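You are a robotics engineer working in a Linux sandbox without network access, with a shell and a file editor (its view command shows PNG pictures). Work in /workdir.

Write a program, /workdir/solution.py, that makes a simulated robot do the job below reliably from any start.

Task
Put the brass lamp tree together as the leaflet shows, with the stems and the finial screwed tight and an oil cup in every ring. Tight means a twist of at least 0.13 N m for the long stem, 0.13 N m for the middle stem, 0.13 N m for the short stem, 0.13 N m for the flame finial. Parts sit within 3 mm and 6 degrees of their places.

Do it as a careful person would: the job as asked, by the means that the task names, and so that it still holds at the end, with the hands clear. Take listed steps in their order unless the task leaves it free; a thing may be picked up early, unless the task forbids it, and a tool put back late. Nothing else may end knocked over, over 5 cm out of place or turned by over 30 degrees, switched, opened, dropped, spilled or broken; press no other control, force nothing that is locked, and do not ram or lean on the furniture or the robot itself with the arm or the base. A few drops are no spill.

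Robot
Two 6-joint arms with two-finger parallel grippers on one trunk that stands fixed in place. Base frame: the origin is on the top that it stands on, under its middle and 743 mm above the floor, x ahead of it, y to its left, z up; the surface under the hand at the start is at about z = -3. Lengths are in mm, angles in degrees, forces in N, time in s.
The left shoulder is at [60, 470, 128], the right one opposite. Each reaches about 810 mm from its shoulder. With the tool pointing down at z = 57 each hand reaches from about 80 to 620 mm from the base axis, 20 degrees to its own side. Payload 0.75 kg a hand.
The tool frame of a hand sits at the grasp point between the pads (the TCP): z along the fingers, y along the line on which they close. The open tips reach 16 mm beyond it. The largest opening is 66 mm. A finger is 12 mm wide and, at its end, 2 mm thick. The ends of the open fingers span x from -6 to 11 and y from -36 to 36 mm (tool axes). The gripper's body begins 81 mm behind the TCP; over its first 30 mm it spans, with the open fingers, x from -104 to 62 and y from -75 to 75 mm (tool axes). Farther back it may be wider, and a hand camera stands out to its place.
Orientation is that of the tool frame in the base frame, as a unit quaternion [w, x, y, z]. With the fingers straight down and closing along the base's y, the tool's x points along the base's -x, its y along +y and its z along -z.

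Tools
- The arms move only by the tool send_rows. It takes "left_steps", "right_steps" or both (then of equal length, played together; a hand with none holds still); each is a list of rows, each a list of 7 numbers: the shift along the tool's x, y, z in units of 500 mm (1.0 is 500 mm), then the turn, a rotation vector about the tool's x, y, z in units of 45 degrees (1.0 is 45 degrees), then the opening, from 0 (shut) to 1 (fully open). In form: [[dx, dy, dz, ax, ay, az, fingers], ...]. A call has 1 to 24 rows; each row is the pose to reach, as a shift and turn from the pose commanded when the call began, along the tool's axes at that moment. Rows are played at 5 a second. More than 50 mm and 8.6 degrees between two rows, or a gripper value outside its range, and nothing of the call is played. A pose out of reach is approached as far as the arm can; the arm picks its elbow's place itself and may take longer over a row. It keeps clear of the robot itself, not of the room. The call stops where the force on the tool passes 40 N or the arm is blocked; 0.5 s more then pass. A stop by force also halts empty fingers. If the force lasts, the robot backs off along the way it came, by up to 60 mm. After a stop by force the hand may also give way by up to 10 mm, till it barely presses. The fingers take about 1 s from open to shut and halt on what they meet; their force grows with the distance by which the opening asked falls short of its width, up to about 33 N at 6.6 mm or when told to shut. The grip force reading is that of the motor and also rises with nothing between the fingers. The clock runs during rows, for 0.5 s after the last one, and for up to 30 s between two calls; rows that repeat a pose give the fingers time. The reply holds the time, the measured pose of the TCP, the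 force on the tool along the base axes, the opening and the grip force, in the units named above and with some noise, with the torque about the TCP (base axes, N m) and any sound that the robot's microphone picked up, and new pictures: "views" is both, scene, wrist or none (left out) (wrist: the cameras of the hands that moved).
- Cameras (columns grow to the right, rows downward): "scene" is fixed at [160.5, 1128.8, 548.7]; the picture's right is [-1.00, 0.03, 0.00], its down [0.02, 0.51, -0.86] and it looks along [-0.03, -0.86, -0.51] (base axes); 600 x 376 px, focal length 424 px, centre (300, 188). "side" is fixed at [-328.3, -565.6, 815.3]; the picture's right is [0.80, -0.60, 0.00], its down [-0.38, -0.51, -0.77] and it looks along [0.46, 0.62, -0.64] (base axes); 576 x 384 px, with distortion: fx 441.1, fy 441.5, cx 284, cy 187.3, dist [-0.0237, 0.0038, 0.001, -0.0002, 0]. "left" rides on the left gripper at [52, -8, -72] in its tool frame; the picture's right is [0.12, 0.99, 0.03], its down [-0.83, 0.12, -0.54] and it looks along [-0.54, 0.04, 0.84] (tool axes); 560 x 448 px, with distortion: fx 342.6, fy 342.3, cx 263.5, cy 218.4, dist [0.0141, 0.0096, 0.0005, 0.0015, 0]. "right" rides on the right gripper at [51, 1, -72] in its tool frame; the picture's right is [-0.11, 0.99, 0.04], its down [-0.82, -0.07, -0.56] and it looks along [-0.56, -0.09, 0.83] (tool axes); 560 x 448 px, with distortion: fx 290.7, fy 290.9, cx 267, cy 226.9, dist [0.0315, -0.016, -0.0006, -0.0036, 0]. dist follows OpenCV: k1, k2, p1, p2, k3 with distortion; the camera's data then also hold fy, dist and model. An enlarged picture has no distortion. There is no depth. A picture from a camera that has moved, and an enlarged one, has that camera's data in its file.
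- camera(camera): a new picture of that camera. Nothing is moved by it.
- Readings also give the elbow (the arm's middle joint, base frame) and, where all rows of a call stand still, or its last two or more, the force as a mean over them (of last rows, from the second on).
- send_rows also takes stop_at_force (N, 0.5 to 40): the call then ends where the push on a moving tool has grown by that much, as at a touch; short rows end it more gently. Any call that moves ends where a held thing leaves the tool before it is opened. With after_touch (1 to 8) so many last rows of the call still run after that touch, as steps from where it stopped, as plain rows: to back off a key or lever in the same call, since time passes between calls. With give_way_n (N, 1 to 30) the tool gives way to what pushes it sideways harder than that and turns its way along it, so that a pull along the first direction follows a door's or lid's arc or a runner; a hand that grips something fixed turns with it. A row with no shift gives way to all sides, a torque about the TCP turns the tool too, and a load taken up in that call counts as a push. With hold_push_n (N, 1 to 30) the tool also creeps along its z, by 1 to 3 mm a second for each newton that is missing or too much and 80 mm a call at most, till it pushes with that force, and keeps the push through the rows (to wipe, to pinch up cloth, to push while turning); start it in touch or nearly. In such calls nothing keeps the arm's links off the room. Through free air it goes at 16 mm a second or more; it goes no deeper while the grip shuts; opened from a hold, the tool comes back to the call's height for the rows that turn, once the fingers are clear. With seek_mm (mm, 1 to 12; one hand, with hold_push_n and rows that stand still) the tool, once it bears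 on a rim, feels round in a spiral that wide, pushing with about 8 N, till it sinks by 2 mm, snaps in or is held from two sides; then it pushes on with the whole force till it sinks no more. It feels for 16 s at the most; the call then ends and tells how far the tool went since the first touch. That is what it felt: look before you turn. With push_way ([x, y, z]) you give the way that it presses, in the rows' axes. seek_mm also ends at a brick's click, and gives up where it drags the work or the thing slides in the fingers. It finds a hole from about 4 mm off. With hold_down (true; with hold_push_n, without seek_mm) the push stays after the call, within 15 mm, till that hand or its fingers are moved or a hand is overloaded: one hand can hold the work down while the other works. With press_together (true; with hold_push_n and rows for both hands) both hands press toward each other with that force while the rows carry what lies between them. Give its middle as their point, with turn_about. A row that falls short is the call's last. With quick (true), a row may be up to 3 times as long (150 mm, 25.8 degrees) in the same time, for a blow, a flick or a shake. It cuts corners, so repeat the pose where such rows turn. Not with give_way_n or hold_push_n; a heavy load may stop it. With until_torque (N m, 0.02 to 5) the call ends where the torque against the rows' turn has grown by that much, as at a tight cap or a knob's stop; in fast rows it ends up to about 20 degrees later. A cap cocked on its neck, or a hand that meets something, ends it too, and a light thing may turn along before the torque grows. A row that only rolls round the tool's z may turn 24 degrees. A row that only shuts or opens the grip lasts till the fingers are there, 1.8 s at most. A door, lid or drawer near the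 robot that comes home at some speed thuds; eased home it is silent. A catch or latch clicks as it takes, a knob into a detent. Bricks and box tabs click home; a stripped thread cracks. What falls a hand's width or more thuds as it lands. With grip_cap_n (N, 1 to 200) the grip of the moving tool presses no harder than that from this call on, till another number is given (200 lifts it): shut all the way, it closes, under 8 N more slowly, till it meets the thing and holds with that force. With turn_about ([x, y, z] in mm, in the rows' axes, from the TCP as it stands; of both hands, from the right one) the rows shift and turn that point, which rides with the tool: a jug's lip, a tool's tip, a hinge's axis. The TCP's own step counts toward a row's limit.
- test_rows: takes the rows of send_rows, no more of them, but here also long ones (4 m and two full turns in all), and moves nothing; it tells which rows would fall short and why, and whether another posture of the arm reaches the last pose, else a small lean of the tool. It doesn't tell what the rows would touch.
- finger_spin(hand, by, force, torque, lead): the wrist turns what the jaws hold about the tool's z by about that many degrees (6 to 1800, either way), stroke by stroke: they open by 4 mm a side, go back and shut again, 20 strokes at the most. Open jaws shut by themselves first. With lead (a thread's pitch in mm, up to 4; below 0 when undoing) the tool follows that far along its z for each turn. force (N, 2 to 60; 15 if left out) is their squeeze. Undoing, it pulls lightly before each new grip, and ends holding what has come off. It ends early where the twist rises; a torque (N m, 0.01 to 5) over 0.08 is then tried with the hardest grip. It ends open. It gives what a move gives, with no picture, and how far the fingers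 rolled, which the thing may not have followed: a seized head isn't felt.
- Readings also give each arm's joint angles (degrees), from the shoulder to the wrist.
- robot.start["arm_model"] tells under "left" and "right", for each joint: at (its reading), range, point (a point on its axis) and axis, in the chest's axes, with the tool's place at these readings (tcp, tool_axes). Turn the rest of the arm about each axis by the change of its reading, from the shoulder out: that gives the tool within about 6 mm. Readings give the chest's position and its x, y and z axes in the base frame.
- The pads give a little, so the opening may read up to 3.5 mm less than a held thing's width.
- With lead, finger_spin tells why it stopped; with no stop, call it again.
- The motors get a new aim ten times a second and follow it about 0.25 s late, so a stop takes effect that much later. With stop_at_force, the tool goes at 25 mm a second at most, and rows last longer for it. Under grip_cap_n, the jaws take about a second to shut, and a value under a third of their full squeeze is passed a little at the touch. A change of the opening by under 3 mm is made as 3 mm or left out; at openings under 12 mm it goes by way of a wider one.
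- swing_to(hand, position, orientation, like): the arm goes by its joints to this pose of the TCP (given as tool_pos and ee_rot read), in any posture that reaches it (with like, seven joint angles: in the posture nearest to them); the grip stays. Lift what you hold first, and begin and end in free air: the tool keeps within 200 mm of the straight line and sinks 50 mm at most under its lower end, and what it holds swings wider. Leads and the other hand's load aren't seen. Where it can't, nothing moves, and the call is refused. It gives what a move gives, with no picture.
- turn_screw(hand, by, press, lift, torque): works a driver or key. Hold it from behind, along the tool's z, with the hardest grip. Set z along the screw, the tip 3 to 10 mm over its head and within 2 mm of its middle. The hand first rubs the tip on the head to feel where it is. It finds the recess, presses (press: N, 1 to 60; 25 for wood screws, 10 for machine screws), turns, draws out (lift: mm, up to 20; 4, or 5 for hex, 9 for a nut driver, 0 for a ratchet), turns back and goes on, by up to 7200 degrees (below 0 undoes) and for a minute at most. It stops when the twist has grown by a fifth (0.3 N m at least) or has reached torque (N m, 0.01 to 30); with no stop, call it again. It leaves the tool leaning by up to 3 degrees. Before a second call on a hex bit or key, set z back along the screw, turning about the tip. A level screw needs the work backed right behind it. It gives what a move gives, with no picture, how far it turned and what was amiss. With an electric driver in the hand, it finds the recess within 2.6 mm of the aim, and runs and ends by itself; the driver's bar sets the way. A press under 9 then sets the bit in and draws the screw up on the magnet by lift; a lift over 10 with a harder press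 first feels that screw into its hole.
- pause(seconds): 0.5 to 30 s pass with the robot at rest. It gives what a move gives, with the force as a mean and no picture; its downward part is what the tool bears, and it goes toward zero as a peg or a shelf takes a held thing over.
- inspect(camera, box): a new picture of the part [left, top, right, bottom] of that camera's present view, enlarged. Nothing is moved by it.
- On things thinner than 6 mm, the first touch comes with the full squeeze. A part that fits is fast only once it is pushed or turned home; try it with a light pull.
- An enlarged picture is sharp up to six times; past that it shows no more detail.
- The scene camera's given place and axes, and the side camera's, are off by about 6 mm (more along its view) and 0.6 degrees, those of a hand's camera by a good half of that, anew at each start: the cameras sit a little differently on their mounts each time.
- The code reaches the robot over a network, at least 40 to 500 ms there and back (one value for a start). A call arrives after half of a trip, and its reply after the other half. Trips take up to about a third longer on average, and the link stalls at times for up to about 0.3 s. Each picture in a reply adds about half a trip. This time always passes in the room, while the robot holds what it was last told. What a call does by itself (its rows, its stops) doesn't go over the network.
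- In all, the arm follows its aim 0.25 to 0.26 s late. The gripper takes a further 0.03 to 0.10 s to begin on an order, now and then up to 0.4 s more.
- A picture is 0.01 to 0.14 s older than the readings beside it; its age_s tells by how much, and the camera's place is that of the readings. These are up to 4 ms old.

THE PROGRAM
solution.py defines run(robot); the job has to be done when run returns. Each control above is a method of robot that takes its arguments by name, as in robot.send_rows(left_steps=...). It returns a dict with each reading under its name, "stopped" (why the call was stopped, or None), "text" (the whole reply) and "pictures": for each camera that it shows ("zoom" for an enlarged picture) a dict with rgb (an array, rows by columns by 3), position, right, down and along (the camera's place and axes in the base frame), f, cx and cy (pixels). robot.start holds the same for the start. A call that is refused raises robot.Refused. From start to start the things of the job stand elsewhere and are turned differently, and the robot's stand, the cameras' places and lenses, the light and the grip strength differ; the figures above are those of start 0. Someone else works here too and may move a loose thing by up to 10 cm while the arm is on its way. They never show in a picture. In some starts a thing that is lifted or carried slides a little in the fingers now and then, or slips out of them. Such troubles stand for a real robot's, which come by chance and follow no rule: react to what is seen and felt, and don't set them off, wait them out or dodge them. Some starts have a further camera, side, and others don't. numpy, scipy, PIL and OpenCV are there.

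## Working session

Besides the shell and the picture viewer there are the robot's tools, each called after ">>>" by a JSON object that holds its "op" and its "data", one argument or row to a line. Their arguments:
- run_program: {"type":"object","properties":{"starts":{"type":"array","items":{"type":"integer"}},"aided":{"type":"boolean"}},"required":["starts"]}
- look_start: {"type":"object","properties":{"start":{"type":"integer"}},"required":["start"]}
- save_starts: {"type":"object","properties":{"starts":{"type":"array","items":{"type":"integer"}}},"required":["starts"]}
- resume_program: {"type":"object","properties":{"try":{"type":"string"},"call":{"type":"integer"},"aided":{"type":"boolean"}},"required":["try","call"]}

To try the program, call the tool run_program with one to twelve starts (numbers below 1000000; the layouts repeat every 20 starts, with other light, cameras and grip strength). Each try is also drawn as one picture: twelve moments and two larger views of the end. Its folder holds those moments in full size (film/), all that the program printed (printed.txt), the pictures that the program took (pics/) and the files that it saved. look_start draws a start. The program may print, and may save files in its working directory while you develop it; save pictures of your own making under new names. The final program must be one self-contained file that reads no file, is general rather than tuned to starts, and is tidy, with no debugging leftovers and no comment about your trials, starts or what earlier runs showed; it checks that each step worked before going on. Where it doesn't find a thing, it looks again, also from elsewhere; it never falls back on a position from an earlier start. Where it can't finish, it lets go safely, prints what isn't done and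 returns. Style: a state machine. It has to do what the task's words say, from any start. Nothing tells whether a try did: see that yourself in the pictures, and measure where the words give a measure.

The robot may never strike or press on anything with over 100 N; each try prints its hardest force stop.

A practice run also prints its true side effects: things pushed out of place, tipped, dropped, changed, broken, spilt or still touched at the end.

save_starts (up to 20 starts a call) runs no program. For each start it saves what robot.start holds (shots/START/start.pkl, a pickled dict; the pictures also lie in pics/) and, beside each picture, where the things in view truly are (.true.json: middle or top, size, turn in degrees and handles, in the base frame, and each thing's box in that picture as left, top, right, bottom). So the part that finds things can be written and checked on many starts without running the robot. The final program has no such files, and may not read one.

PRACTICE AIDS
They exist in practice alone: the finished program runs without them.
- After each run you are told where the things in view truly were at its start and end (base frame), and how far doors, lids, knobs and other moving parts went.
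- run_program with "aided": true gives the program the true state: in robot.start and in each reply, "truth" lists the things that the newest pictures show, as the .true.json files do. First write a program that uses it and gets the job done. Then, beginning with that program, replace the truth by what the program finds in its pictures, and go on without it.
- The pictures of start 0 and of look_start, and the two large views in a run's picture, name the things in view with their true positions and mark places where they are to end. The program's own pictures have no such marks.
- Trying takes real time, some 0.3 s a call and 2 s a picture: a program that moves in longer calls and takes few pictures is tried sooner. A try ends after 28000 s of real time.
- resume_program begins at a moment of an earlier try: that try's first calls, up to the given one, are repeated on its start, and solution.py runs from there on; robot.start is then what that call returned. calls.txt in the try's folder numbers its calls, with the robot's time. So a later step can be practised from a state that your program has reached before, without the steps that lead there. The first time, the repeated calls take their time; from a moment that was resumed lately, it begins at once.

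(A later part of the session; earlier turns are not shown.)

>>> {"op": "run_program", "data": {
  "starts": [1012,1013,1014,1015,1016,1017,1018,1019,1027,1029,1025,1030]
}}

```text
start 1012: the program ran to its end; ended at 2004 s after 1470 calls; force stops 0; side effects: none; picture: runs/041_start1012/film.png
truly, at the start (base frame, mm): lamp foot middle [288.0, 124.0, 33.0], turned -99.0 degrees; drip dish middle [252.0, 321.0, 5.0], turned -93.0 degrees; lamp collar middle [381.0, -70.0, 5.0], turned -138.0 degrees; large lamp cross middle [331.0, 435.0, 3.0], turned -66.0 degrees; large oil cup middle [127.0, 163.0, 10.0], turned 98.0 degrees; large oil cup middle [335.0, 630.0, 10.0], turned 158.0 degrees; large oil cup middle [409.0, 139.0, 10.0], turned 79.0 degrees; large oil cup middle [2.0, -152.0, 10.0], turned 0.0 degrees; small lamp cross middle [229.0, -16.0, 3.0], turned -51.0 degrees; small oil cup middle [431.0, -340.0, 10.0], turned 84.0 degrees; small oil cup middle [390.0, 66.0, 10.0], turned -10.0 degrees; small oil cup middle [122.0, 65.0, 10.0], turned -25.0 degrees; small oil cup middle [57.0, -304.0, 10.0], turned 5.0 degrees; crown dish middle [127.0, -218.0, 3.0], turned 121.0 degrees; long stem middle [371.0, -146.0, 13.0], turned -47.0 degrees; middle stem middle [219.0, -327.0, 12.0], turned 33.0 degrees
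truly, at the end (base frame, mm): lamp foot middle [287.0, 125.0, 33.0], turned -100.0 degrees; drip dish middle [287.0, 125.0, 38.0], turned -62.0 degrees; lamp collar middle [286.0, 125.0, 51.0], turned 117.0 degrees; large lamp cross middle [287.0, 125.0, 126.0], turned -125.0 degrees; large oil cup middle [351.0, 80.0, 136.0], turned -42.0 degrees; large oil cup middle [332.0, 189.0, 136.0], turned 117.0 degrees; large oil cup middle [223.0, 171.0, 136.0], turned -70.0 degrees; large oil cup middle [242.0, 61.0, 136.0], turned -82.0 degrees; small lamp cross middle [287.0, 125.0, 187.0], turned -82.0 degrees; small oil cup middle [293.0, 76.0, 197.0], turned 21.0 degrees; small oil cup middle [238.0, 118.0, 197.0], turned -175.0 degrees; small oil cup middle [335.0, 132.0, 197.0], turned 15.0 degrees; small oil cup middle [280.0, 173.0, 197.0], turned -124.0 degrees; crown dish middle [287.0, 125.0, 234.0], turned 90.0 degrees; long stem middle [287.0, 125.0, 99.0], turned -179.0 degrees; middle stem middle [287.0, 125.0, 166.0], turned -118.0 degrees
The long stem is tight at 0.28 N m.
The middle stem is tight at 0.27 N m.
The short stem is tight at 0.26 N m.
The short stem is tight at 0.25 N m.
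The finial is tight at 0.24 N m.
The lamp is together.

start 1013: the program ran to its end; ended at 2043 s after 1359 calls; force stops 0; side effects: none; picture: runs/041_start1013/film.png
truly, at the start (base frame, mm): lamp foot middle [268.0, 128.0, 33.0], turned -122.0 degrees; drip dish middle [284.0, 309.0, 2.0], turned -104.0 degrees; lamp collar middle [159.0, -128.0, 2.0], turned 37.0 degrees; large lamp cross middle [270.0, 488.0, 0.0], turned 174.0 degrees; large oil cup middle [511.0, 373.0, 8.0], turned 12.0 degrees; large oil cup middle [433.0, 603.0, 8.0], turned -161.0 degrees; large oil cup middle [291.0, -312.0, 8.0], turned -87.0 degrees; large oil cup middle [436.0, 117.0, 8.0], turned 86.0 degrees; small lamp cross middle [209.0, 3.0, 0.0], turned -55.0 degrees; small oil cup middle [15.0, -115.0, 8.0], turned -112.0 degrees; small oil cup middle [351.0, -133.0, 8.0], turned -20.0 degrees; small oil cup middle [100.0, 226.0, 8.0], turned -113.0 degrees; small oil cup middle [488.0, 177.0, 8.0], turned 130.0 degrees; crown dish middle [56.0, -263.0, 0.0], turned -154.0 degrees; long stem middle [370.0, -262.0, 11.0], turned 77.0 degrees; middle stem middle [290.0, -240.0, 10.0], turned -142.0 degrees
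truly, at the end (base frame, mm): lamp foot middle [268.0, 129.0, 32.0], turned -122.0 degrees; drip dish middle [268.0, 128.0, 37.0], turned 100.0 degrees; lamp collar middle [268.0, 129.0, 52.0], turned 35.0 degrees; large lamp cross middle [267.0, 129.0, 131.0], turned -52.0 degrees; large oil cup middle [319.0, 63.0, 142.0], turned 132.0 degrees; large oil cup middle [333.0, 180.0, 142.0], turned 179.0 degrees; large oil cup middle [201.0, 77.0, 142.0], turned -105.0 degrees; large oil cup middle [216.0, 194.0, 142.0], turned 113.0 degrees; small lamp cross middle [268.0, 129.0, 196.0], turned 173.0 degrees; small oil cup middle [216.0, 135.0, 207.0], turned -116.0 degrees; small oil cup middle [320.0, 123.0, 207.0], turned -74.0 degrees; small oil cup middle [274.0, 180.0, 207.0], turned -134.0 degrees; small oil cup middle [262.0, 77.0, 207.0], turned 16.0 degrees; crown dish middle [268.0, 129.0, 246.0], turned -151.0 degrees; long stem middle [268.0, 129.0, 103.0], turned 128.0 degrees; middle stem middle [268.0, 129.0, 174.0], turned -157.0 degrees
The long stem is tight at 0.38 N m.
The middle stem is tight at 0.30 N m.
The short stem is tight at 0.28 N m.
The finial is tight at 0.23 N m.
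The lamp is together.

start 1014: the program ran to its end; ended at 2368 s after 1426 calls; force stops 0; side effects: none; picture: runs/041_start1014/film.png
truly, at the start (base frame, mm): lamp foot middle [285.0, 136.0, 37.0], turned -87.0 degrees; drip dish middle [279.0, 291.0, 7.0], turned -83.0 degrees; lamp collar middle [323.0, -30.0, 7.0], turned -131.0 degrees; large lamp cross middle [266.0, 435.0, 5.0], turned -51.0 degrees; large oil cup middle [313.0, -367.0, 13.0], turned -105.0 degrees; large oil cup middle [440.0, -170.0, 13.0], turned -31.0 degrees; large oil cup middle [358.0, -306.0, 13.0], turned -101.0 degrees; large oil cup middle [442.0, 260.0, 13.0], turned 68.0 degrees; small lamp cross middle [181.0, -77.0, 5.0], turned 65.0 degrees; small oil cup middle [203.0, 652.0, 13.0], turned 41.0 degrees; small oil cup middle [81.0, -236.0, 13.0], turned 26.0 degrees; small oil cup middle [427.0, 72.0, 13.0], turned 170.0 degrees; small oil cup middle [405.0, -273.0, 13.0], turned 115.0 degrees; crown dish middle [422.0, -59.0, 5.0], turned -169.0 degrees; long stem middle [321.0, -192.0, 16.0], turned -143.0 degrees; middle stem middle [30.0, -341.0, 15.0], turned -13.0 degrees
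truly, at the end (base frame, mm): lamp foot middle [285.0, 137.0, 37.0], turned -88.0 degrees; drip dish middle [286.0, 136.0, 41.0], turned 101.0 degrees; lamp collar middle [286.0, 137.0, 56.0], turned 156.0 degrees; large lamp cross middle [285.0, 137.0, 133.0], turned -98.0 degrees; large oil cup middle [297.0, 218.0, 144.0], turned 164.0 degrees; large oil cup middle [366.0, 125.0, 144.0], turned -90.0 degrees; large oil cup middle [274.0, 56.0, 144.0], turned -107.0 degrees; large oil cup middle [205.0, 148.0, 144.0], turned 16.0 degrees; small lamp cross middle [285.0, 137.0, 197.0], turned 128.0 degrees; small oil cup middle [254.0, 177.0, 207.0], turned -123.0 degrees; small oil cup middle [325.0, 168.0, 207.0], turned -24.0 degrees; small oil cup middle [316.0, 96.0, 207.0], turned 23.0 degrees; small oil cup middle [245.0, 106.0, 207.0], turned 60.0 degrees; crown dish middle [285.0, 137.0, 246.0], turned -127.0 degrees; long stem middle [285.0, 137.0, 106.0], turned -116.0 degrees; middle stem middle [285.0, 137.0, 175.0], turned 176.0 degrees
The long stem is tight at 0.36 N m.
The middle stem is tight at 0.37 N m.
The short stem is tight at 0.29 N m.
The finial is tight at 0.26 N m.
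The lamp is together.

start 1015: the program ran to its end; ended at 2255 s after 1288 calls; force stops 0; side effects: none; picture: runs/041_start1015/film.png
truly, at the start (base frame, mm): lamp foot middle [263.0, 192.0, 30.0], turned -95.0 degrees; drip dish middle [205.0, 352.0, 0.0], turned -76.0 degrees; lamp collar middle [27.0, -211.0, 0.0], turned 171.0 degrees; large lamp cross middle [375.0, 537.0, -2.0], turned 179.0 degrees; large oil cup middle [406.0, -188.0, 6.0], turned -72.0 degrees; large oil cup middle [461.0, -95.0, 6.0], turned 160.0 degrees; large oil cup middle [266.0, -120.0, 6.0], turned -112.0 degrees; large oil cup middle [143.0, -296.0, 6.0], turned 30.0 degrees; small lamp cross middle [237.0, 10.0, -2.0], turned -57.0 degrees; small oil cup middle [253.0, 707.0, 6.0], turned 36.0 degrees; small oil cup middle [397.0, 265.0, 6.0], turned -80.0 degrees; small oil cup middle [186.0, 577.0, 6.0], turned 0.0 degrees; small oil cup middle [427.0, 349.0, 6.0], turned 112.0 degrees; crown dish middle [310.0, -212.0, -2.0], turned -5.0 degrees; long stem middle [134.0, -113.0, 9.0], turned 28.0 degrees; middle stem middle [418.0, 172.0, 8.0], turned 11.0 degrees
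truly, at the end (base frame, mm): lamp foot middle [262.0, 195.0, 30.0], turned -96.0 degrees; drip dish middle [261.0, 195.0, 35.0], turned -139.0 degrees; lamp collar middle [262.0, 194.0, 49.0], turned -85.0 degrees; large lamp cross middle [262.0, 195.0, 128.0], turned -107.0 degrees; large oil cup middle [183.0, 219.0, 139.0], turned -167.0 degrees; large oil cup middle [238.0, 116.0, 139.0], turned -12.0 degrees; large oil cup middle [285.0, 274.0, 139.0], turned -145.0 degrees; large oil cup middle [341.0, 171.0, 139.0], turned -44.0 degrees; small lamp cross middle [262.0, 195.0, 192.0], turned 117.0 degrees; small oil cup middle [238.0, 240.0, 203.0], turned 12.0 degrees; small oil cup middle [216.0, 171.0, 203.0], turned -137.0 degrees; small oil cup middle [285.0, 149.0, 203.0], turned 73.0 degrees; small oil cup middle [308.0, 218.0, 203.0], turned -110.0 degrees; crown dish middle [262.0, 195.0, 241.0], turned 15.0 degrees; long stem middle [262.0, 195.0, 100.0], turned -67.0 degrees; middle stem middle [262.0, 195.0, 170.0], turned 0.0 degrees
Trouble: the drip dish is not where it was
Trouble: the right arm was stopped: stopped in row 8 (right hand): the held thing left the tool; the commanded pose is now the measured one
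The long stem is tight at 0.35 N m.
The middle stem is tight at 0.35 N m.
The short stem is tight at 0.27 N m.
Trouble: the right arm was stopped: stopped in row 7 (right hand): the held thing left the tool; the commanded pose is now the measured one
The finial is tight at 0.24 N m.
The lamp is together.

start 1016: the program ran to its end; ended at 2145 s after 1397 calls; force stops 0; side effects: none; picture: runs/041_start1016/film.png
truly, at the start (base frame, mm): lamp foot middle [258.0, 126.0, 33.0], turned -93.0 degrees; drip dish middle [218.0, 304.0, 2.0], turned -111.0 degrees; lamp collar middle [369.0, -375.0, 2.0], turned 108.0 degrees; large lamp cross middle [260.0, 467.0, 0.0], turned -47.0 degrees; large oil cup middle [22.0, -282.0, 8.0], turned 30.0 degrees; large oil cup middle [256.0, -219.0, 8.0], turned -19.0 degrees; large oil cup middle [304.0, -318.0, 8.0], turned -55.0 degrees; large oil cup middle [424.0, 183.0, 8.0], turned 62.0 degrees; small lamp cross middle [219.0, -30.0, 0.0], turned -48.0 degrees; small oil cup middle [225.0, -338.0, 8.0], turned -65.0 degrees; small oil cup middle [438.0, -269.0, 8.0], turned -166.0 degrees; small oil cup middle [501.0, -97.0, 8.0], turned -77.0 degrees; small oil cup middle [423.0, -46.0, 8.0], turned 160.0 degrees; crown dish middle [59.0, -140.0, 0.0], turned -151.0 degrees; long stem middle [108.0, 181.0, 11.0], turned -16.0 degrees; middle stem middle [303.0, 627.0, 10.0], turned -49.0 degrees
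truly, at the end (base frame, mm): lamp foot middle [258.0, 126.0, 33.0], turned -94.0 degrees; drip dish middle [258.0, 126.0, 38.0], turned -72.0 degrees; lamp collar middle [258.0, 126.0, 52.0], turned 87.0 degrees; large lamp cross middle [258.0, 126.0, 133.0], turned -106.0 degrees; large oil cup middle [281.0, 208.0, 144.0], turned 91.0 degrees; large oil cup middle [339.0, 103.0, 144.0], turned -117.0 degrees; large oil cup middle [235.0, 45.0, 144.0], turned -39.0 degrees; large oil cup middle [176.0, 149.0, 144.0], turned -83.0 degrees; small lamp cross middle [258.0, 126.0, 199.0], turned -150.0 degrees; small oil cup middle [211.0, 100.0, 210.0], turned -169.0 degrees; small oil cup middle [303.0, 153.0, 210.0], turned -163.0 degrees; small oil cup middle [284.0, 81.0, 210.0], turned -81.0 degrees; small oil cup middle [231.0, 173.0, 210.0], turned -71.0 degrees; crown dish middle [257.0, 126.0, 249.0], turned -158.0 degrees; long stem middle [258.0, 126.0, 104.0], turned -103.0 degrees; middle stem middle [258.0, 126.0, 176.0], turned 57.0 degrees
The long stem is tight at 0.38 N m.
The middle stem is tight at 0.36 N m.
The short stem is tight at 0.31 N m.
The finial is tight at 0.25 N m.
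The lamp is together.

start 1017: the program ran to its end; ended at 2637 s after 1437 calls; force stops 0; side effects: none; picture: runs/041_start1017/film.png
truly, at the start (base frame, mm): lamp foot middle [244.0, 118.0, 26.0], turned -80.0 degrees; drip dish middle [149.0, -52.0, -1.0], turned -83.0 degrees; lamp collar middle [355.0, 59.0, -1.0], turned -4.0 degrees; large lamp cross middle [258.0, 443.0, -3.0], turned -58.0 degrees; large oil cup middle [98.0, 78.0, 4.0], turned -99.0 degrees; large oil cup middle [88.0, -162.0, 4.0], turned 155.0 degrees; large oil cup middle [207.0, -325.0, 4.0], turned -103.0 degrees; large oil cup middle [400.0, 127.0, 4.0], turned -108.0 degrees; small lamp cross middle [192.0, 286.0, -3.0], turned -47.0 degrees; small oil cup middle [399.0, 265.0, 4.0], turned -51.0 degrees; small oil cup middle [341.0, 630.0, 4.0], turned -23.0 degrees; small oil cup middle [446.0, -209.0, 4.0], turned 148.0 degrees; small oil cup middle [194.0, -239.0, 4.0], turned 52.0 degrees; crown dish middle [100.0, -320.0, -3.0], turned 154.0 degrees; long stem middle [104.0, 170.0, 7.0], turned 54.0 degrees; middle stem middle [336.0, -17.0, 6.0], turned 10.0 degrees
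truly, at the end (base frame, mm): lamp foot middle [240.0, 124.0, 26.0], turned -82.0 degrees; drip dish middle [240.0, 123.0, 30.0], turned -60.0 degrees; lamp collar middle [241.0, 123.0, 43.0], turned -2.0 degrees; large lamp cross middle [240.0, 124.0, 114.0], turned -92.0 degrees; large oil cup middle [242.0, 199.0, 124.0], turned -108.0 degrees; large oil cup middle [166.0, 126.0, 124.0], turned 88.0 degrees; large oil cup middle [315.0, 122.0, 124.0], turned 70.0 degrees; large oil cup middle [238.0, 50.0, 124.0], turned 152.0 degrees; small lamp cross middle [240.0, 124.0, 172.0], turned -47.0 degrees; small oil cup middle [273.0, 156.0, 182.0], turned -72.0 degrees; small oil cup middle [206.0, 93.0, 182.0], turned 86.0 degrees; small oil cup middle [271.0, 90.0, 182.0], turned 128.0 degrees; small oil cup middle [208.0, 158.0, 182.0], turned -75.0 degrees; crown dish middle [240.0, 124.0, 217.0], turned 153.0 degrees; long stem middle [240.0, 124.0, 89.0], turned 177.0 degrees; middle stem middle [240.0, 124.0, 152.0], turned -148.0 degrees
The long stem is tight at 0.44 N m.
The middle stem is tight at 0.35 N m.
The short stem is tight at 0.28 N m.
Trouble: the finial is not where it was
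The finial is tight at 0.28 N m.
The lamp is together.

start 1018: the program ran to its end; ended at 2466 s after 1419 calls; force stops 0; side effects: none; picture: runs/041_start1018/film.png
truly, at the start (base frame, mm): lamp foot middle [285.0, 126.0, 29.0], turned -104.0 degrees; drip dish middle [195.0, 302.0, 1.0], turned -12.0 degrees; lamp collar middle [238.0, -189.0, 1.0], turned -111.0 degrees; large lamp cross middle [448.0, 436.0, -1.0], turned -16.0 degrees; large oil cup middle [65.0, -188.0, 6.0], turned -175.0 degrees; large oil cup middle [18.0, -244.0, 6.0], turned -10.0 degrees; large oil cup middle [443.0, -158.0, 6.0], turned 35.0 degrees; large oil cup middle [444.0, 223.0, 6.0], turned 76.0 degrees; small lamp cross middle [227.0, -33.0, -1.0], turned -82.0 degrees; small oil cup middle [237.0, -235.0, 6.0], turned -90.0 degrees; small oil cup middle [254.0, 521.0, 6.0], turned -140.0 degrees; small oil cup middle [241.0, -307.0, 6.0], turned 17.0 degrees; small oil cup middle [450.0, -284.0, 6.0], turned 7.0 degrees; crown dish middle [318.0, -205.0, -1.0], turned -52.0 degrees; long stem middle [227.0, -419.0, 9.0], turned 38.0 degrees; middle stem middle [376.0, 32.0, 8.0], turned 43.0 degrees
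truly, at the end (base frame, mm): lamp foot middle [282.0, 131.0, 28.0], turned -103.0 degrees; drip dish middle [282.0, 131.0, 33.0], turned -82.0 degrees; lamp collar middle [282.0, 131.0, 46.0], turned -61.0 degrees; large lamp cross middle [282.0, 131.0, 119.0], turned 111.0 degrees; large oil cup middle [309.0, 60.0, 129.0], turned -138.0 degrees; large oil cup middle [353.0, 159.0, 129.0], turned -58.0 degrees; large oil cup middle [211.0, 104.0, 129.0], turned -1.0 degrees; large oil cup middle [255.0, 202.0, 129.0], turned 79.0 degrees; small lamp cross middle [282.0, 131.0, 178.0], turned 63.0 degrees; small oil cup middle [259.0, 89.0, 188.0], turned 18.0 degrees; small oil cup middle [240.0, 153.0, 188.0], turned 165.0 degrees; small oil cup middle [303.0, 173.0, 188.0], turned -35.0 degrees; small oil cup middle [324.0, 110.0, 188.0], turned -44.0 degrees; crown dish middle [282.0, 131.0, 224.0], turned 2.0 degrees; long stem middle [282.0, 131.0, 93.0], turned -126.0 degrees; middle stem middle [282.0, 131.0, 158.0], turned -21.0 degrees
The long stem is tight at 0.37 N m.
The middle stem is tight at 0.30 N m.
The short stem is tight at 0.28 N m.
The finial is tight at 0.28 N m.
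The lamp is together.

start 1019: the program ran to its end; ended at 2205 s after 1525 calls; force stops 0; side effects: none; picture: runs/041_start1019/film.png
truly, at the start (base frame, mm): lamp foot middle [277.0, 21.0, 34.0], turned -82.0 degrees; drip dish middle [216.0, 153.0, 7.0], turned -87.0 degrees; lamp collar middle [107.0, 59.0, 7.0], turned 164.0 degrees; large lamp cross middle [374.0, 521.0, 5.0], turned -92.0 degrees; large oil cup middle [356.0, 311.0, 12.0], turned 49.0 degrees; large oil cup middle [417.0, -251.0, 12.0], turned 62.0 degrees; large oil cup middle [335.0, -331.0, 12.0], turned -171.0 degrees; large oil cup middle [448.0, 236.0, 12.0], turned 132.0 degrees; small lamp cross middle [169.0, -133.0, 5.0], turned -22.0 degrees; small oil cup middle [465.0, 370.0, 12.0], turned 17.0 degrees; small oil cup middle [255.0, -246.0, 12.0], turned -96.0 degrees; small oil cup middle [423.0, 118.0, 12.0], turned -95.0 degrees; small oil cup middle [513.0, -417.0, 12.0], turned 164.0 degrees; crown dish middle [369.0, -57.0, 5.0], turned 101.0 degrees; long stem middle [414.0, -113.0, 14.0], turned 175.0 degrees; middle stem middle [391.0, 31.0, 13.0], turned 61.0 degrees
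truly, at the end (base frame, mm): lamp foot middle [245.0, 64.0, 34.0], turned -80.0 degrees; drip dish middle [246.0, 64.0, 38.0], turned 131.0 degrees; lamp collar middle [246.0, 64.0, 51.0], turned 155.0 degrees; large lamp cross middle [245.0, 64.0, 122.0], turned 52.0 degrees; large oil cup middle [186.0, 110.0, 132.0], turned 43.0 degrees; large oil cup middle [199.0, 5.0, 132.0], turned 72.0 degrees; large oil cup middle [291.0, 123.0, 132.0], turned 54.0 degrees; large oil cup middle [304.0, 18.0, 132.0], turned 51.0 degrees; small lamp cross middle [245.0, 65.0, 180.0], turned 8.0 degrees; small oil cup middle [238.0, 111.0, 190.0], turned -41.0 degrees; small oil cup middle [292.0, 72.0, 190.0], turned 23.0 degrees; small oil cup middle [252.0, 19.0, 190.0], turned 95.0 degrees; small oil cup middle [199.0, 58.0, 190.0], turned -121.0 degrees; crown dish middle [244.0, 64.0, 225.0], turned 75.0 degrees; long stem middle [245.0, 64.0, 97.0], turned -164.0 degrees; middle stem middle [245.0, 64.0, 161.0], turned -175.0 degrees
The long stem is tight at 0.31 N m.
The middle stem is tight at 0.40 N m.
Trouble: the left arm was stopped: stopped in row 8 (left hand): the held thing left the tool; the commanded pose is now the measured one
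The short stem is tight at 0.28 N m.
The finial is tight at 0.26 N m.
The lamp is together.

start 1027: the program ran to its end; ended at 2864 s after 1596 calls; force stops 0; side effects: none; picture: runs/041_start1027/film.png
truly, at the start (base frame, mm): lamp foot middle [271.0, 127.0, 34.0], turned -101.0 degrees; drip dish middle [259.0, 296.0, 4.0], turned -128.0 degrees; lamp collar middle [176.0, -192.0, 4.0], turned -150.0 degrees; large lamp cross middle [459.0, 408.0, 2.0], turned -99.0 degrees; large oil cup middle [392.0, -341.0, 10.0], turned -60.0 degrees; large oil cup middle [446.0, 630.0, 10.0], turned -9.0 degrees; large oil cup middle [102.0, -143.0, 10.0], turned 164.0 degrees; large oil cup middle [305.0, -164.0, 10.0], turned 28.0 degrees; small lamp cross middle [228.0, -5.0, 2.0], turned -69.0 degrees; small oil cup middle [423.0, 265.0, 10.0], turned -165.0 degrees; small oil cup middle [20.0, -95.0, 10.0], turned 62.0 degrees; small oil cup middle [219.0, 668.0, 10.0], turned 131.0 degrees; small oil cup middle [34.0, -291.0, 10.0], turned 19.0 degrees; crown dish middle [298.0, -286.0, 2.0], turned -83.0 degrees; long stem middle [359.0, 49.0, 13.0], turned -111.0 degrees; middle stem middle [351.0, -70.0, 12.0], turned 6.0 degrees
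truly, at the end (base frame, mm): lamp foot middle [270.0, 129.0, 34.0], turned -100.0 degrees; drip dish middle [270.0, 128.0, 39.0], turned 160.0 degrees; lamp collar middle [270.0, 128.0, 53.0], turned -69.0 degrees; large lamp cross middle [270.0, 129.0, 132.0], turned -19.0 degrees; large oil cup middle [348.0, 102.0, 143.0], turned -43.0 degrees; large oil cup middle [296.0, 207.0, 143.0], turned -124.0 degrees; large oil cup middle [243.0, 51.0, 143.0], turned 176.0 degrees; large oil cup middle [191.0, 156.0, 143.0], turned -41.0 degrees; small lamp cross middle [269.0, 128.0, 197.0], turned 116.0 degrees; small oil cup middle [223.0, 106.0, 208.0], turned -136.0 degrees; small oil cup middle [246.0, 175.0, 208.0], turned 153.0 degrees; small oil cup middle [316.0, 151.0, 208.0], turned 173.0 degrees; small oil cup middle [292.0, 82.0, 208.0], turned -17.0 degrees; crown dish middle [269.0, 129.0, 247.0], turned -19.0 degrees; long stem middle [270.0, 129.0, 104.0], turned -179.0 degrees; middle stem middle [270.0, 129.0, 175.0], turned 168.0 degrees
Trouble: the drip dish is not where it was
The long stem is tight at 0.51 N m.
The middle stem is tight at 0.37 N m.
Trouble: the right arm was stopped: stopped in row 8 (right hand): the held thing left the tool; the commanded pose is now the measured one
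The short stem is tight at 0.31 N m.
The finial is tight at 0.23 N m.
The lamp is together.

start 1029: the program ran to its end; ended at 2140 s after 1354 calls; force stops 0; side effects: none; picture: runs/041_start1029/film.png
truly, at the start (base frame, mm): lamp foot middle [309.0, -175.0, 36.0], turned -103.0 degrees; drip dish middle [113.0, -295.0, 6.0], turned -100.0 degrees; lamp collar middle [303.0, -539.0, 6.0], turned -26.0 degrees; large lamp cross middle [270.0, 149.0, 4.0], turned -49.0 degrees; large oil cup middle [548.0, -449.0, 11.0], turned -104.0 degrees; large oil cup middle [497.0, -374.0, 11.0], turned -130.0 degrees; large oil cup middle [449.0, -139.0, 11.0], turned 74.0 degrees; large oil cup middle [203.0, -617.0, 11.0], turned -20.0 degrees; small lamp cross middle [411.0, -7.0, 4.0], turned 138.0 degrees; small oil cup middle [307.0, -345.0, 11.0], turned 61.0 degrees; small oil cup middle [340.0, -289.0, 11.0], turned -28.0 degrees; small oil cup middle [324.0, -632.0, 11.0], turned 69.0 degrees; small oil cup middle [171.0, -127.0, 11.0], turned 127.0 degrees; crown dish middle [407.0, -416.0, 4.0], turned 99.0 degrees; long stem middle [498.0, -211.0, 14.0], turned 74.0 degrees; middle stem middle [407.0, -615.0, 13.0], turned -129.0 degrees
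truly, at the end (base frame, mm): lamp foot middle [308.0, -176.0, 36.0], turned -103.0 degrees; drip dish middle [308.0, -175.0, 41.0], turned 180.0 degrees; lamp collar middle [308.0, -176.0, 55.0], turned 54.0 degrees; large lamp cross middle [308.0, -176.0, 135.0], turned -115.0 degrees; large oil cup middle [274.0, -251.0, 146.0], turned 162.0 degrees; large oil cup middle [233.0, -141.0, 146.0], turned 134.0 degrees; large oil cup middle [384.0, -210.0, 146.0], turned -139.0 degrees; large oil cup middle [344.0, -100.0, 146.0], turned 178.0 degrees; small lamp cross middle [308.0, -176.0, 199.0], turned 21.0 degrees; small oil cup middle [357.0, -158.0, 210.0], turned -79.0 degrees; small oil cup middle [289.0, -127.0, 210.0], turned -42.0 degrees; small oil cup middle [259.0, -195.0, 210.0], turned 107.0 degrees; small oil cup middle [326.0, -224.0, 210.0], turned 122.0 degrees; crown dish middle [309.0, -177.0, 250.0], turned -14.0 degrees; long stem middle [308.0, -176.0, 106.0], turned -152.0 degrees; middle stem middle [308.0, -176.0, 177.0], turned -25.0 degrees
The long stem is tight at 0.27 N m.
The middle stem is tight at 0.34 N m.
The short stem is tight at 0.23 N m.
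The finial is tight at 0.26 N m.
The lamp is together.

start 1025: the program ran to its end; ended at 2452 s after 1640 calls; force stops 0; side effects: none; picture: runs/041_start1025/film.png
truly, at the start (base frame, mm): lamp foot middle [272.0, 103.0, 37.0], turned -103.0 degrees; drip dish middle [252.0, 267.0, 6.0], turned -171.0 degrees; lamp collar middle [365.0, 54.0, 6.0], turned -11.0 degrees; large lamp cross middle [296.0, 447.0, 4.0], turned -12.0 degrees; large oil cup middle [310.0, -243.0, 12.0], turned -4.0 degrees; large oil cup middle [391.0, 652.0, 12.0], turned 80.0 degrees; large oil cup middle [106.0, -307.0, 12.0], turned -3.0 degrees; large oil cup middle [414.0, 214.0, 12.0], turned -10.0 degrees; small lamp cross middle [163.0, -77.0, 4.0], turned -96.0 degrees; small oil cup middle [304.0, -46.0, 12.0], turned 73.0 degrees; small oil cup middle [372.0, -201.0, 12.0], turned 103.0 degrees; small oil cup middle [-36.0, -79.0, 12.0], turned -48.0 degrees; small oil cup middle [105.0, -181.0, 12.0], turned -34.0 degrees; crown dish middle [167.0, -361.0, 4.0], turned -177.0 degrees; long stem middle [387.0, -114.0, 15.0], turned -25.0 degrees; middle stem middle [79.0, 68.0, 13.0], turned -116.0 degrees
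truly, at the end (base frame, mm): lamp foot middle [270.0, 104.0, 36.0], turned -105.0 degrees; drip dish middle [270.0, 104.0, 41.0], turned 24.0 degrees; lamp collar middle [271.0, 103.0, 56.0], turned 1.0 degrees; large lamp cross middle [271.0, 104.0, 136.0], turned 138.0 degrees; large oil cup middle [214.0, 42.0, 147.0], turned -12.0 degrees; large oil cup middle [334.0, 47.0, 147.0], turned -144.0 degrees; large oil cup middle [328.0, 166.0, 147.0], turned 177.0 degrees; large oil cup middle [208.0, 161.0, 147.0], turned -22.0 degrees; small lamp cross middle [271.0, 103.0, 202.0], turned -85.0 degrees; small oil cup middle [266.0, 156.0, 213.0], turned -5.0 degrees; small oil cup middle [218.0, 99.0, 213.0], turned 73.0 degrees; small oil cup middle [324.0, 109.0, 213.0], turned -58.0 degrees; small oil cup middle [275.0, 51.0, 213.0], turned -35.0 degrees; crown dish middle [270.0, 104.0, 253.0], turned -115.0 degrees; long stem middle [270.0, 104.0, 108.0], turned 177.0 degrees; middle stem middle [270.0, 104.0, 180.0], turned 85.0 degrees
The long stem is tight at 0.47 N m.
The middle stem is tight at 0.36 N m.
The short stem is tight at 0.28 N m.
Trouble: the finial is not on its stud
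The finial is tight at 0.31 N m.
The lamp is together.

start 1030: the program ran to its end; ended at 2386 s after 1343 calls; force stops 0; side effects: none; picture: runs/041_start1030/film.png
truly, at the start (base frame, mm): lamp foot middle [319.0, -121.0, 28.0], turned -71.0 degrees; drip dish middle [306.0, 46.0, -2.0], turned -84.0 degrees; lamp collar middle [394.0, -218.0, -2.0], turned 142.0 degrees; large lamp cross middle [285.0, 222.0, -4.0], turned -24.0 degrees; large oil cup middle [77.0, 251.0, 3.0], turned 90.0 degrees; large oil cup middle [220.0, -451.0, 3.0], turned 108.0 degrees; large oil cup middle [424.0, -380.0, 3.0], turned 131.0 degrees; large oil cup middle [461.0, -55.0, 3.0], turned -70.0 degrees; small lamp cross middle [275.0, -271.0, -4.0], turned -6.0 degrees; small oil cup middle [583.0, -374.0, 3.0], turned -63.0 degrees; small oil cup middle [466.0, -229.0, 3.0], turned 23.0 degrees; small oil cup middle [442.0, 446.0, 3.0], turned 56.0 degrees; small oil cup middle [180.0, -142.0, 3.0], turned -37.0 degrees; crown dish middle [215.0, -549.0, -4.0], turned 152.0 degrees; long stem middle [165.0, -19.0, 6.0], turned -28.0 degrees; middle stem middle [459.0, -322.0, 5.0], turned -8.0 degrees
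truly, at the end (base frame, mm): lamp foot middle [315.0, -126.0, 27.0], turned -68.0 degrees; drip dish middle [316.0, -126.0, 32.0], turned -145.0 degrees; lamp collar middle [316.0, -126.0, 47.0], turned 105.0 degrees; large lamp cross middle [316.0, -127.0, 125.0], turned -80.0 degrees; large oil cup middle [397.0, -112.0, 136.0], turned -152.0 degrees; large oil cup middle [301.0, -45.0, 136.0], turned 5.0 degrees; large oil cup middle [330.0, -208.0, 136.0], turned -155.0 degrees; large oil cup middle [234.0, -141.0, 136.0], turned 39.0 degrees; small lamp cross middle [315.0, -127.0, 189.0], turned -34.0 degrees; small oil cup middle [273.0, -98.0, 200.0], turned 143.0 degrees; small oil cup middle [358.0, -156.0, 200.0], turned 81.0 degrees; small oil cup middle [286.0, -169.0, 200.0], turned -55.0 degrees; small oil cup middle [344.0, -84.0, 200.0], turned 91.0 degrees; crown dish middle [315.0, -127.0, 239.0], turned -25.0 degrees; long stem middle [315.0, -126.0, 97.0], turned 24.0 degrees; middle stem middle [315.0, -126.0, 168.0], turned 116.0 degrees
Trouble: the long stem is not where it was
The long stem is tight at 0.31 N m.
The middle stem is tight at 0.38 N m.
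The short stem is tight at 0.34 N m.
The finial is tight at 0.26 N m.
The lamp is together.
```

```bash
cd /workdir && cat dev/fin.py && python3 dev/fin.py 041 && ls runs/041_start1025 runs/041_start1025/film && grep -h -i "hardest\|force" runs/041_start*/printed.txt | head
```

```text
import sys,glob,os,cv2,numpy as np
T=[]
for d in sorted(glob.glob(f'/workdir/runs/{sys.argv[1]}_start*')):
    P=sorted(glob.glob(d+'/pics/*.png'),key=lambda f:int(os.path.basename(f).split('_')[0]))
    k=max(i for i,f in enumerate(P) if 'zoom' not in f)
    while k>10 and 'zoom' not in P[k-10]: k-=10
    im=cv2.imread(P[k-1]); s=300/max(im.shape[:2]); im=cv2.resize(im,None,fx=s,fy=s,interpolation=cv2.INTER_AREA)
    t=np.zeros((250,300,3),np.uint8); im=im[:250]; t[:im.shape[0],:im.shape[1]]=im
    cv2.putText(t,d.split('start')[1],(4,18),0,0.6,(255,255,255),2); T.append(t)
while len(T)%4: T.append(T[0]*0)
cv2.imwrite('/tmp/a.jpg',np.vstack([np.hstack(T[i:i+4]) for i in range(0,len(T),4)]))
runs/041_start1025:
calls.txt
film
film.png
pics
printed.txt
solution.py

runs/041_start1025/film:
00_0s.png
01_54s.png
02_134s.png
03_211s.png
04_332s.png
05_636s.png
06_788s.png
07_1088s.png
08_1340s.png
09_1650s.png
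10_2250s.png
11_2452s.png
```

View /workdir/runs/041_start1025/film.png

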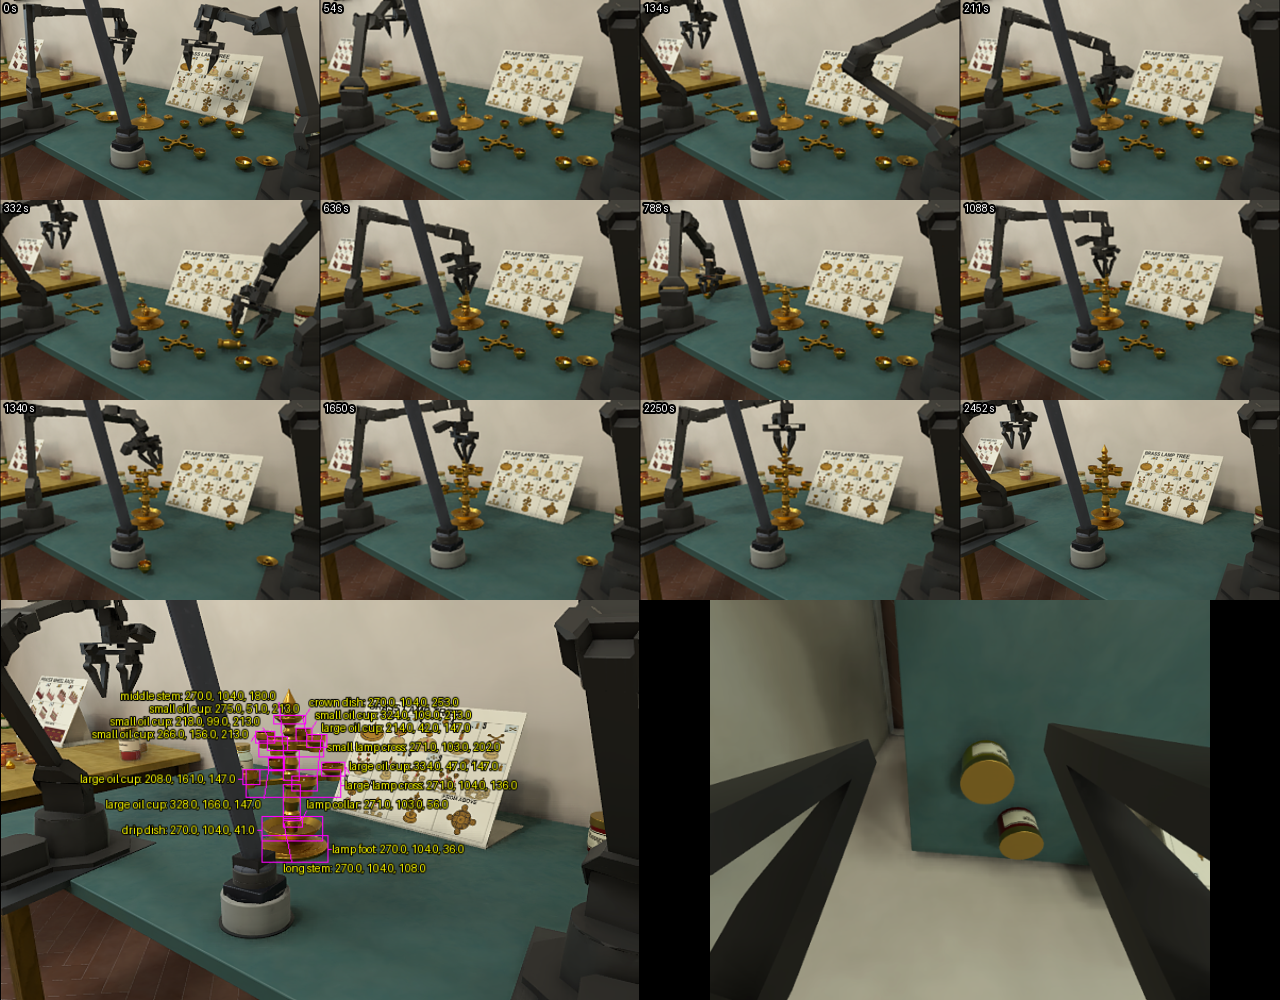

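View /tmp/a.jpg

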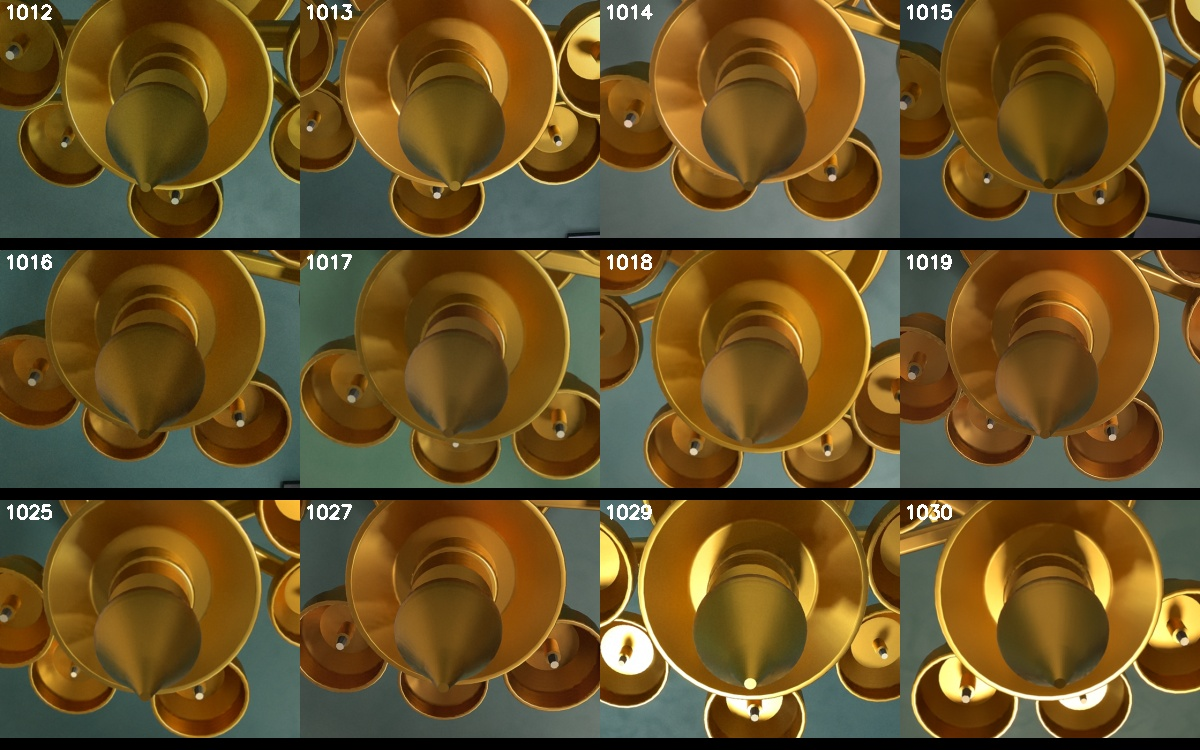

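```bash
cd /workdir && grep -n "def drag" -A42 solution.py | head -90; sed -n '1,3p' runs/041_start1019/calls.txt | cut -c1-250; grep -nv "inspect\|camera" runs/041_start1019/calls.txt | sed -n '1,70p' | cut -c1-170; md5sum solution.py runs/041_start1019/solution.py
```

```text
1654:    def drag(self, move):
1655-        """The foot is too heavy to lift: slide it by its stud."""
1656-        arm, frame = self.arm, self.clasp(move)
1657-        in_hand = inverse(arm.here()) @ frame
1658-        way = (move.target - frame)[:3, 3] * [1, 1, 0]
1659-        arm.line(shifted(arm.here(), way + 10 * unit(way) + 5 * UP), 4, pressing=True)
1660-        arm.line(arm.here(), 4)
1661-        self.world.things.append(thing_at(FOOT, arm.here() @ in_hand))
1662-        self.withdraw()
1663-
1664-    def swing_tier(self, move):
1665-        """Turn a loose cross by one of its cups."""
1666-        arm, frame = self.arm, self.clasp(move)
1667-        goal = move.target @ inverse(move.thing.perch) @ arm.here()
1668-        arm.line(goal, 3)
1669-        arm.settle(goal, PAD, 0.6, 3)
1670-        self.withdraw()
1671-
1672-    # Putting parts on the lamp
1673-
1674-    def line_up(self, target, rise, miss):
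1675-        """Look at the part and at the lamp, and hold the one just over its seat on the other."""
1676-        world, arm, part = self.world, self.arm, self.arm.load.part
1677-        if part is DISH:
1678-            self.travel(self.holding(target, rise + 18))
1679-            self.check_load()
1680-        else:
1681-            self.travel(Planner(world, arm).past_load(self.holding(target, HOVER), apply(target, circle(18))))
1682-            self.check_load()
1683-            hang = self.locate(world.carrier(part))
1684-            target = min(world.seats(part), key=lambda seat: norm((seat - target) * [20, 20, 20, 1]))
1685-            target = shifted(target, hang * (part in CUPS) * UP)
1686-            arm.line(self.holding(target, HOVER - 5))
1687-        over = self.holding(target, rise) @ pose([*miss, 0])
1688-        if part in SCREWED and slant(over) < 176:
1689-            raise Trouble(f"the {part.name} sits askew in the fingers")
1690-        arm.line(over, 8)
1691-        arm.settle(over, arm.load.frame[:3, 3])
1692-        return target
1693-
1694-    def sink(self, target, depth):
1695-        """Lower a part that slips into its place; tells whether it gets there."""
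1696-        arm = self.arm
--
1939:    def drag(self):
1940-        self.use(self.move.arm).drag(self.move)
1941-        return self.choose_site
1942-
1943-    # Building
1944-
1945-    def choose(self):
1946-        """Find the next move towards the leaflet's next step."""
1947-        world = self.world
1948-        if not world.lamp:
1949-            return self.clear_way
1950-        if world.top().part in SCREWED.keys() - self.tight:
1951-            return self.resume_screwing
1952-        if not world.to_go():
1953-            return self.finish
1954-        part = world.to_go()[0]
1955-        for thing in world.things if part in (DISH, LARGE_CROSS) else ():
1956-            if thing.part is not part and norm(thing.place[:2] - world.site) < 240:
1957-                self.move = Errand(world, thing).before_it_is_shut_in()
1958-                if self.move.arm:
1959-                    return self.pick
1960-        things = [thing for thing in world.things if thing.part is part]
1961-        if part in SCREWED and any(not thing.tilt and norm(thing.place[:2] - world.site) < 5 for thing in things):
1962-            world.things.remove(things[0])      # it has stayed on its stud
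1963-            world.lamp.append(Load(part, world.seats(part)[0]))
1964-            return self.resume_screwing
1965-        self.move = cheapest([NO_MOVE] + [Errand(world, thing).towards(world.seats(part)) for thing in things])
1966-        if self.move.arm:
1967-            return self.pick
1968-        for thing in things:    # they may not lie as they seemed to
1969-            world.things.remove(thing)
1970-            world.doubts.append(np.append(thing.place[:2], 0))
1971-        return self.search
1972-
1973-    def pick(self):
1974-        move = self.move
1975-        hand = self.use(move.arm)
1976-        if move.final and move.thing.part is DISH:      # the dish will hide the foot from this hand
1977-            hand.travel(move.target @ move.grasp @ BACK_OFF @ BACK_OFF)
1978-            hand.locate(self.world.top())
1979-        hand.pick(move)
1980-        return self.put_on if move.final else self.put_down
1981-
1 2.0 s send_rows
2 3.7 s send_rows
3 6.2 s send_rows
1:1 2.0 s send_rows
2:2 3.7 s send_rows
3:3 6.2 s send_rows
4:4 9.8 s send_rows
5:5 13.4 s send_rows
14:14 20.1 s send_rows
19:19 25.2 s send_rows
23:23 30.2 s send_rows
27:27 35.6 s send_rows
33:33 42.7 s send_rows
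37:37 46.9 s send_rows
42:42 53.1 s send_rows
44:44 55.7 s send_rows
48:48 59.5 s send_rows
49:49 63.2 s send_rows
50:50 66.8 s send_rows
59:59 73.0 s send_rows
66:66 80.1 s send_rows
70:70 85.7 s send_rows
74:74 92.0 s send_rows
75:75 96.4 s send_rows
79:79 101.6 s send_rows
84:84 106.0 s send_rows
87:87 111.0 s send_rows
92:92 115.1 s send_rows
96:96 118.7 s send_rows
97:97 122.3 s send_rows
98:98 126.0 s send_rows
100:100 128.5 s send_rows
102:102 133.6 s send_rows
103:103 138.4 s send_rows
105:105 142.3 s send_rows
107:107 145.0 s send_rows
109:109 147.2 s send_rows
110:110 148.6 s send_rows
111:111 150.8 s send_rows
114:114 155.9 s send_rows
117:117 158.2 s send_rows
118:118 160.4 s send_rows
119:119 161.8 s send_rows
120:120 164.2 s send_rows
121:121 165.8 s send_rows
123:123 171.2 s send_rows
125:125 173.7 s send_rows
127:127 176.1 s send_rows
128:128 177.7 s send_rows
129:129 182.3 s send_rows
130:130 184.5 s send_rows
131:131 185.9 s send_rows
132:132 188.4 s send_rows
133:133 190.2 s send_rows
134:134 194.7 s send_rows
135:135 198.9 s send_rows
137:137 203.7 s send_rows
139:139 208.4 s send_rows
141:141 214.6 s send_rows
143:143 219.6 s send_rows
144:144 224.0 s send_rows
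146:146 226.6 s send_rows
147:147 228.1 s send_rows
149:149 230.7 s send_rows
150:150 232.3 s send_rows
151:151 234.7 s send_rows
154:154 240.2 s send_rows
155:155 244.6 s send_rows
158:158 247.0 s send_rows
159:159 248.7 s send_rows
160:160 250.5 s send_rows
161:161 251.9 s send_rows
162:162 253.3 s send_rows
6973143de99f7214e734684bb8961791  solution.py
6973143de99f7214e734684bb8961791  runs/041_start1019/solution.py
```

View /workdir/runs/041_start1019/film.png

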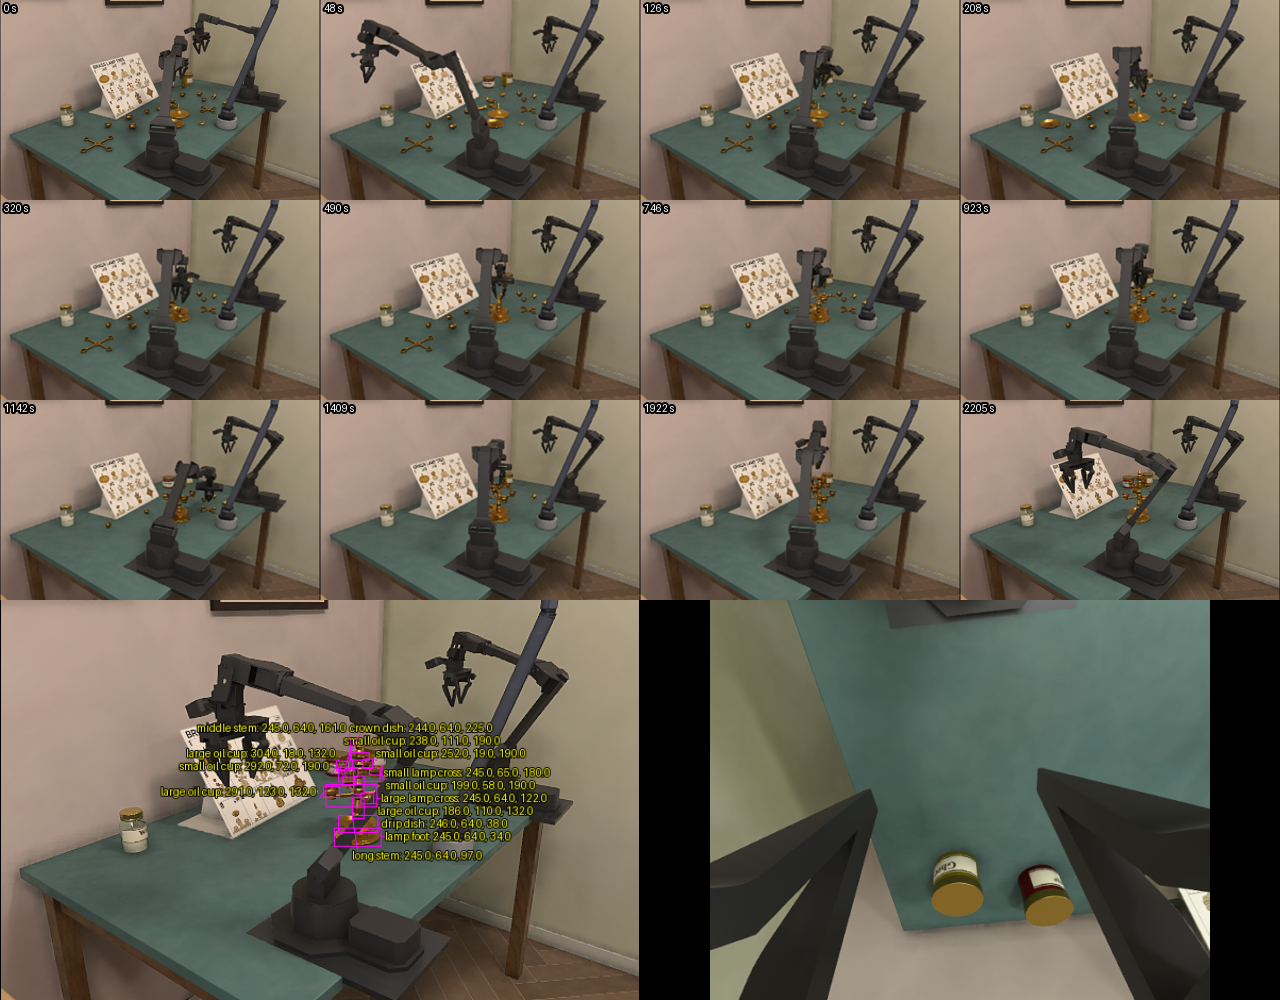

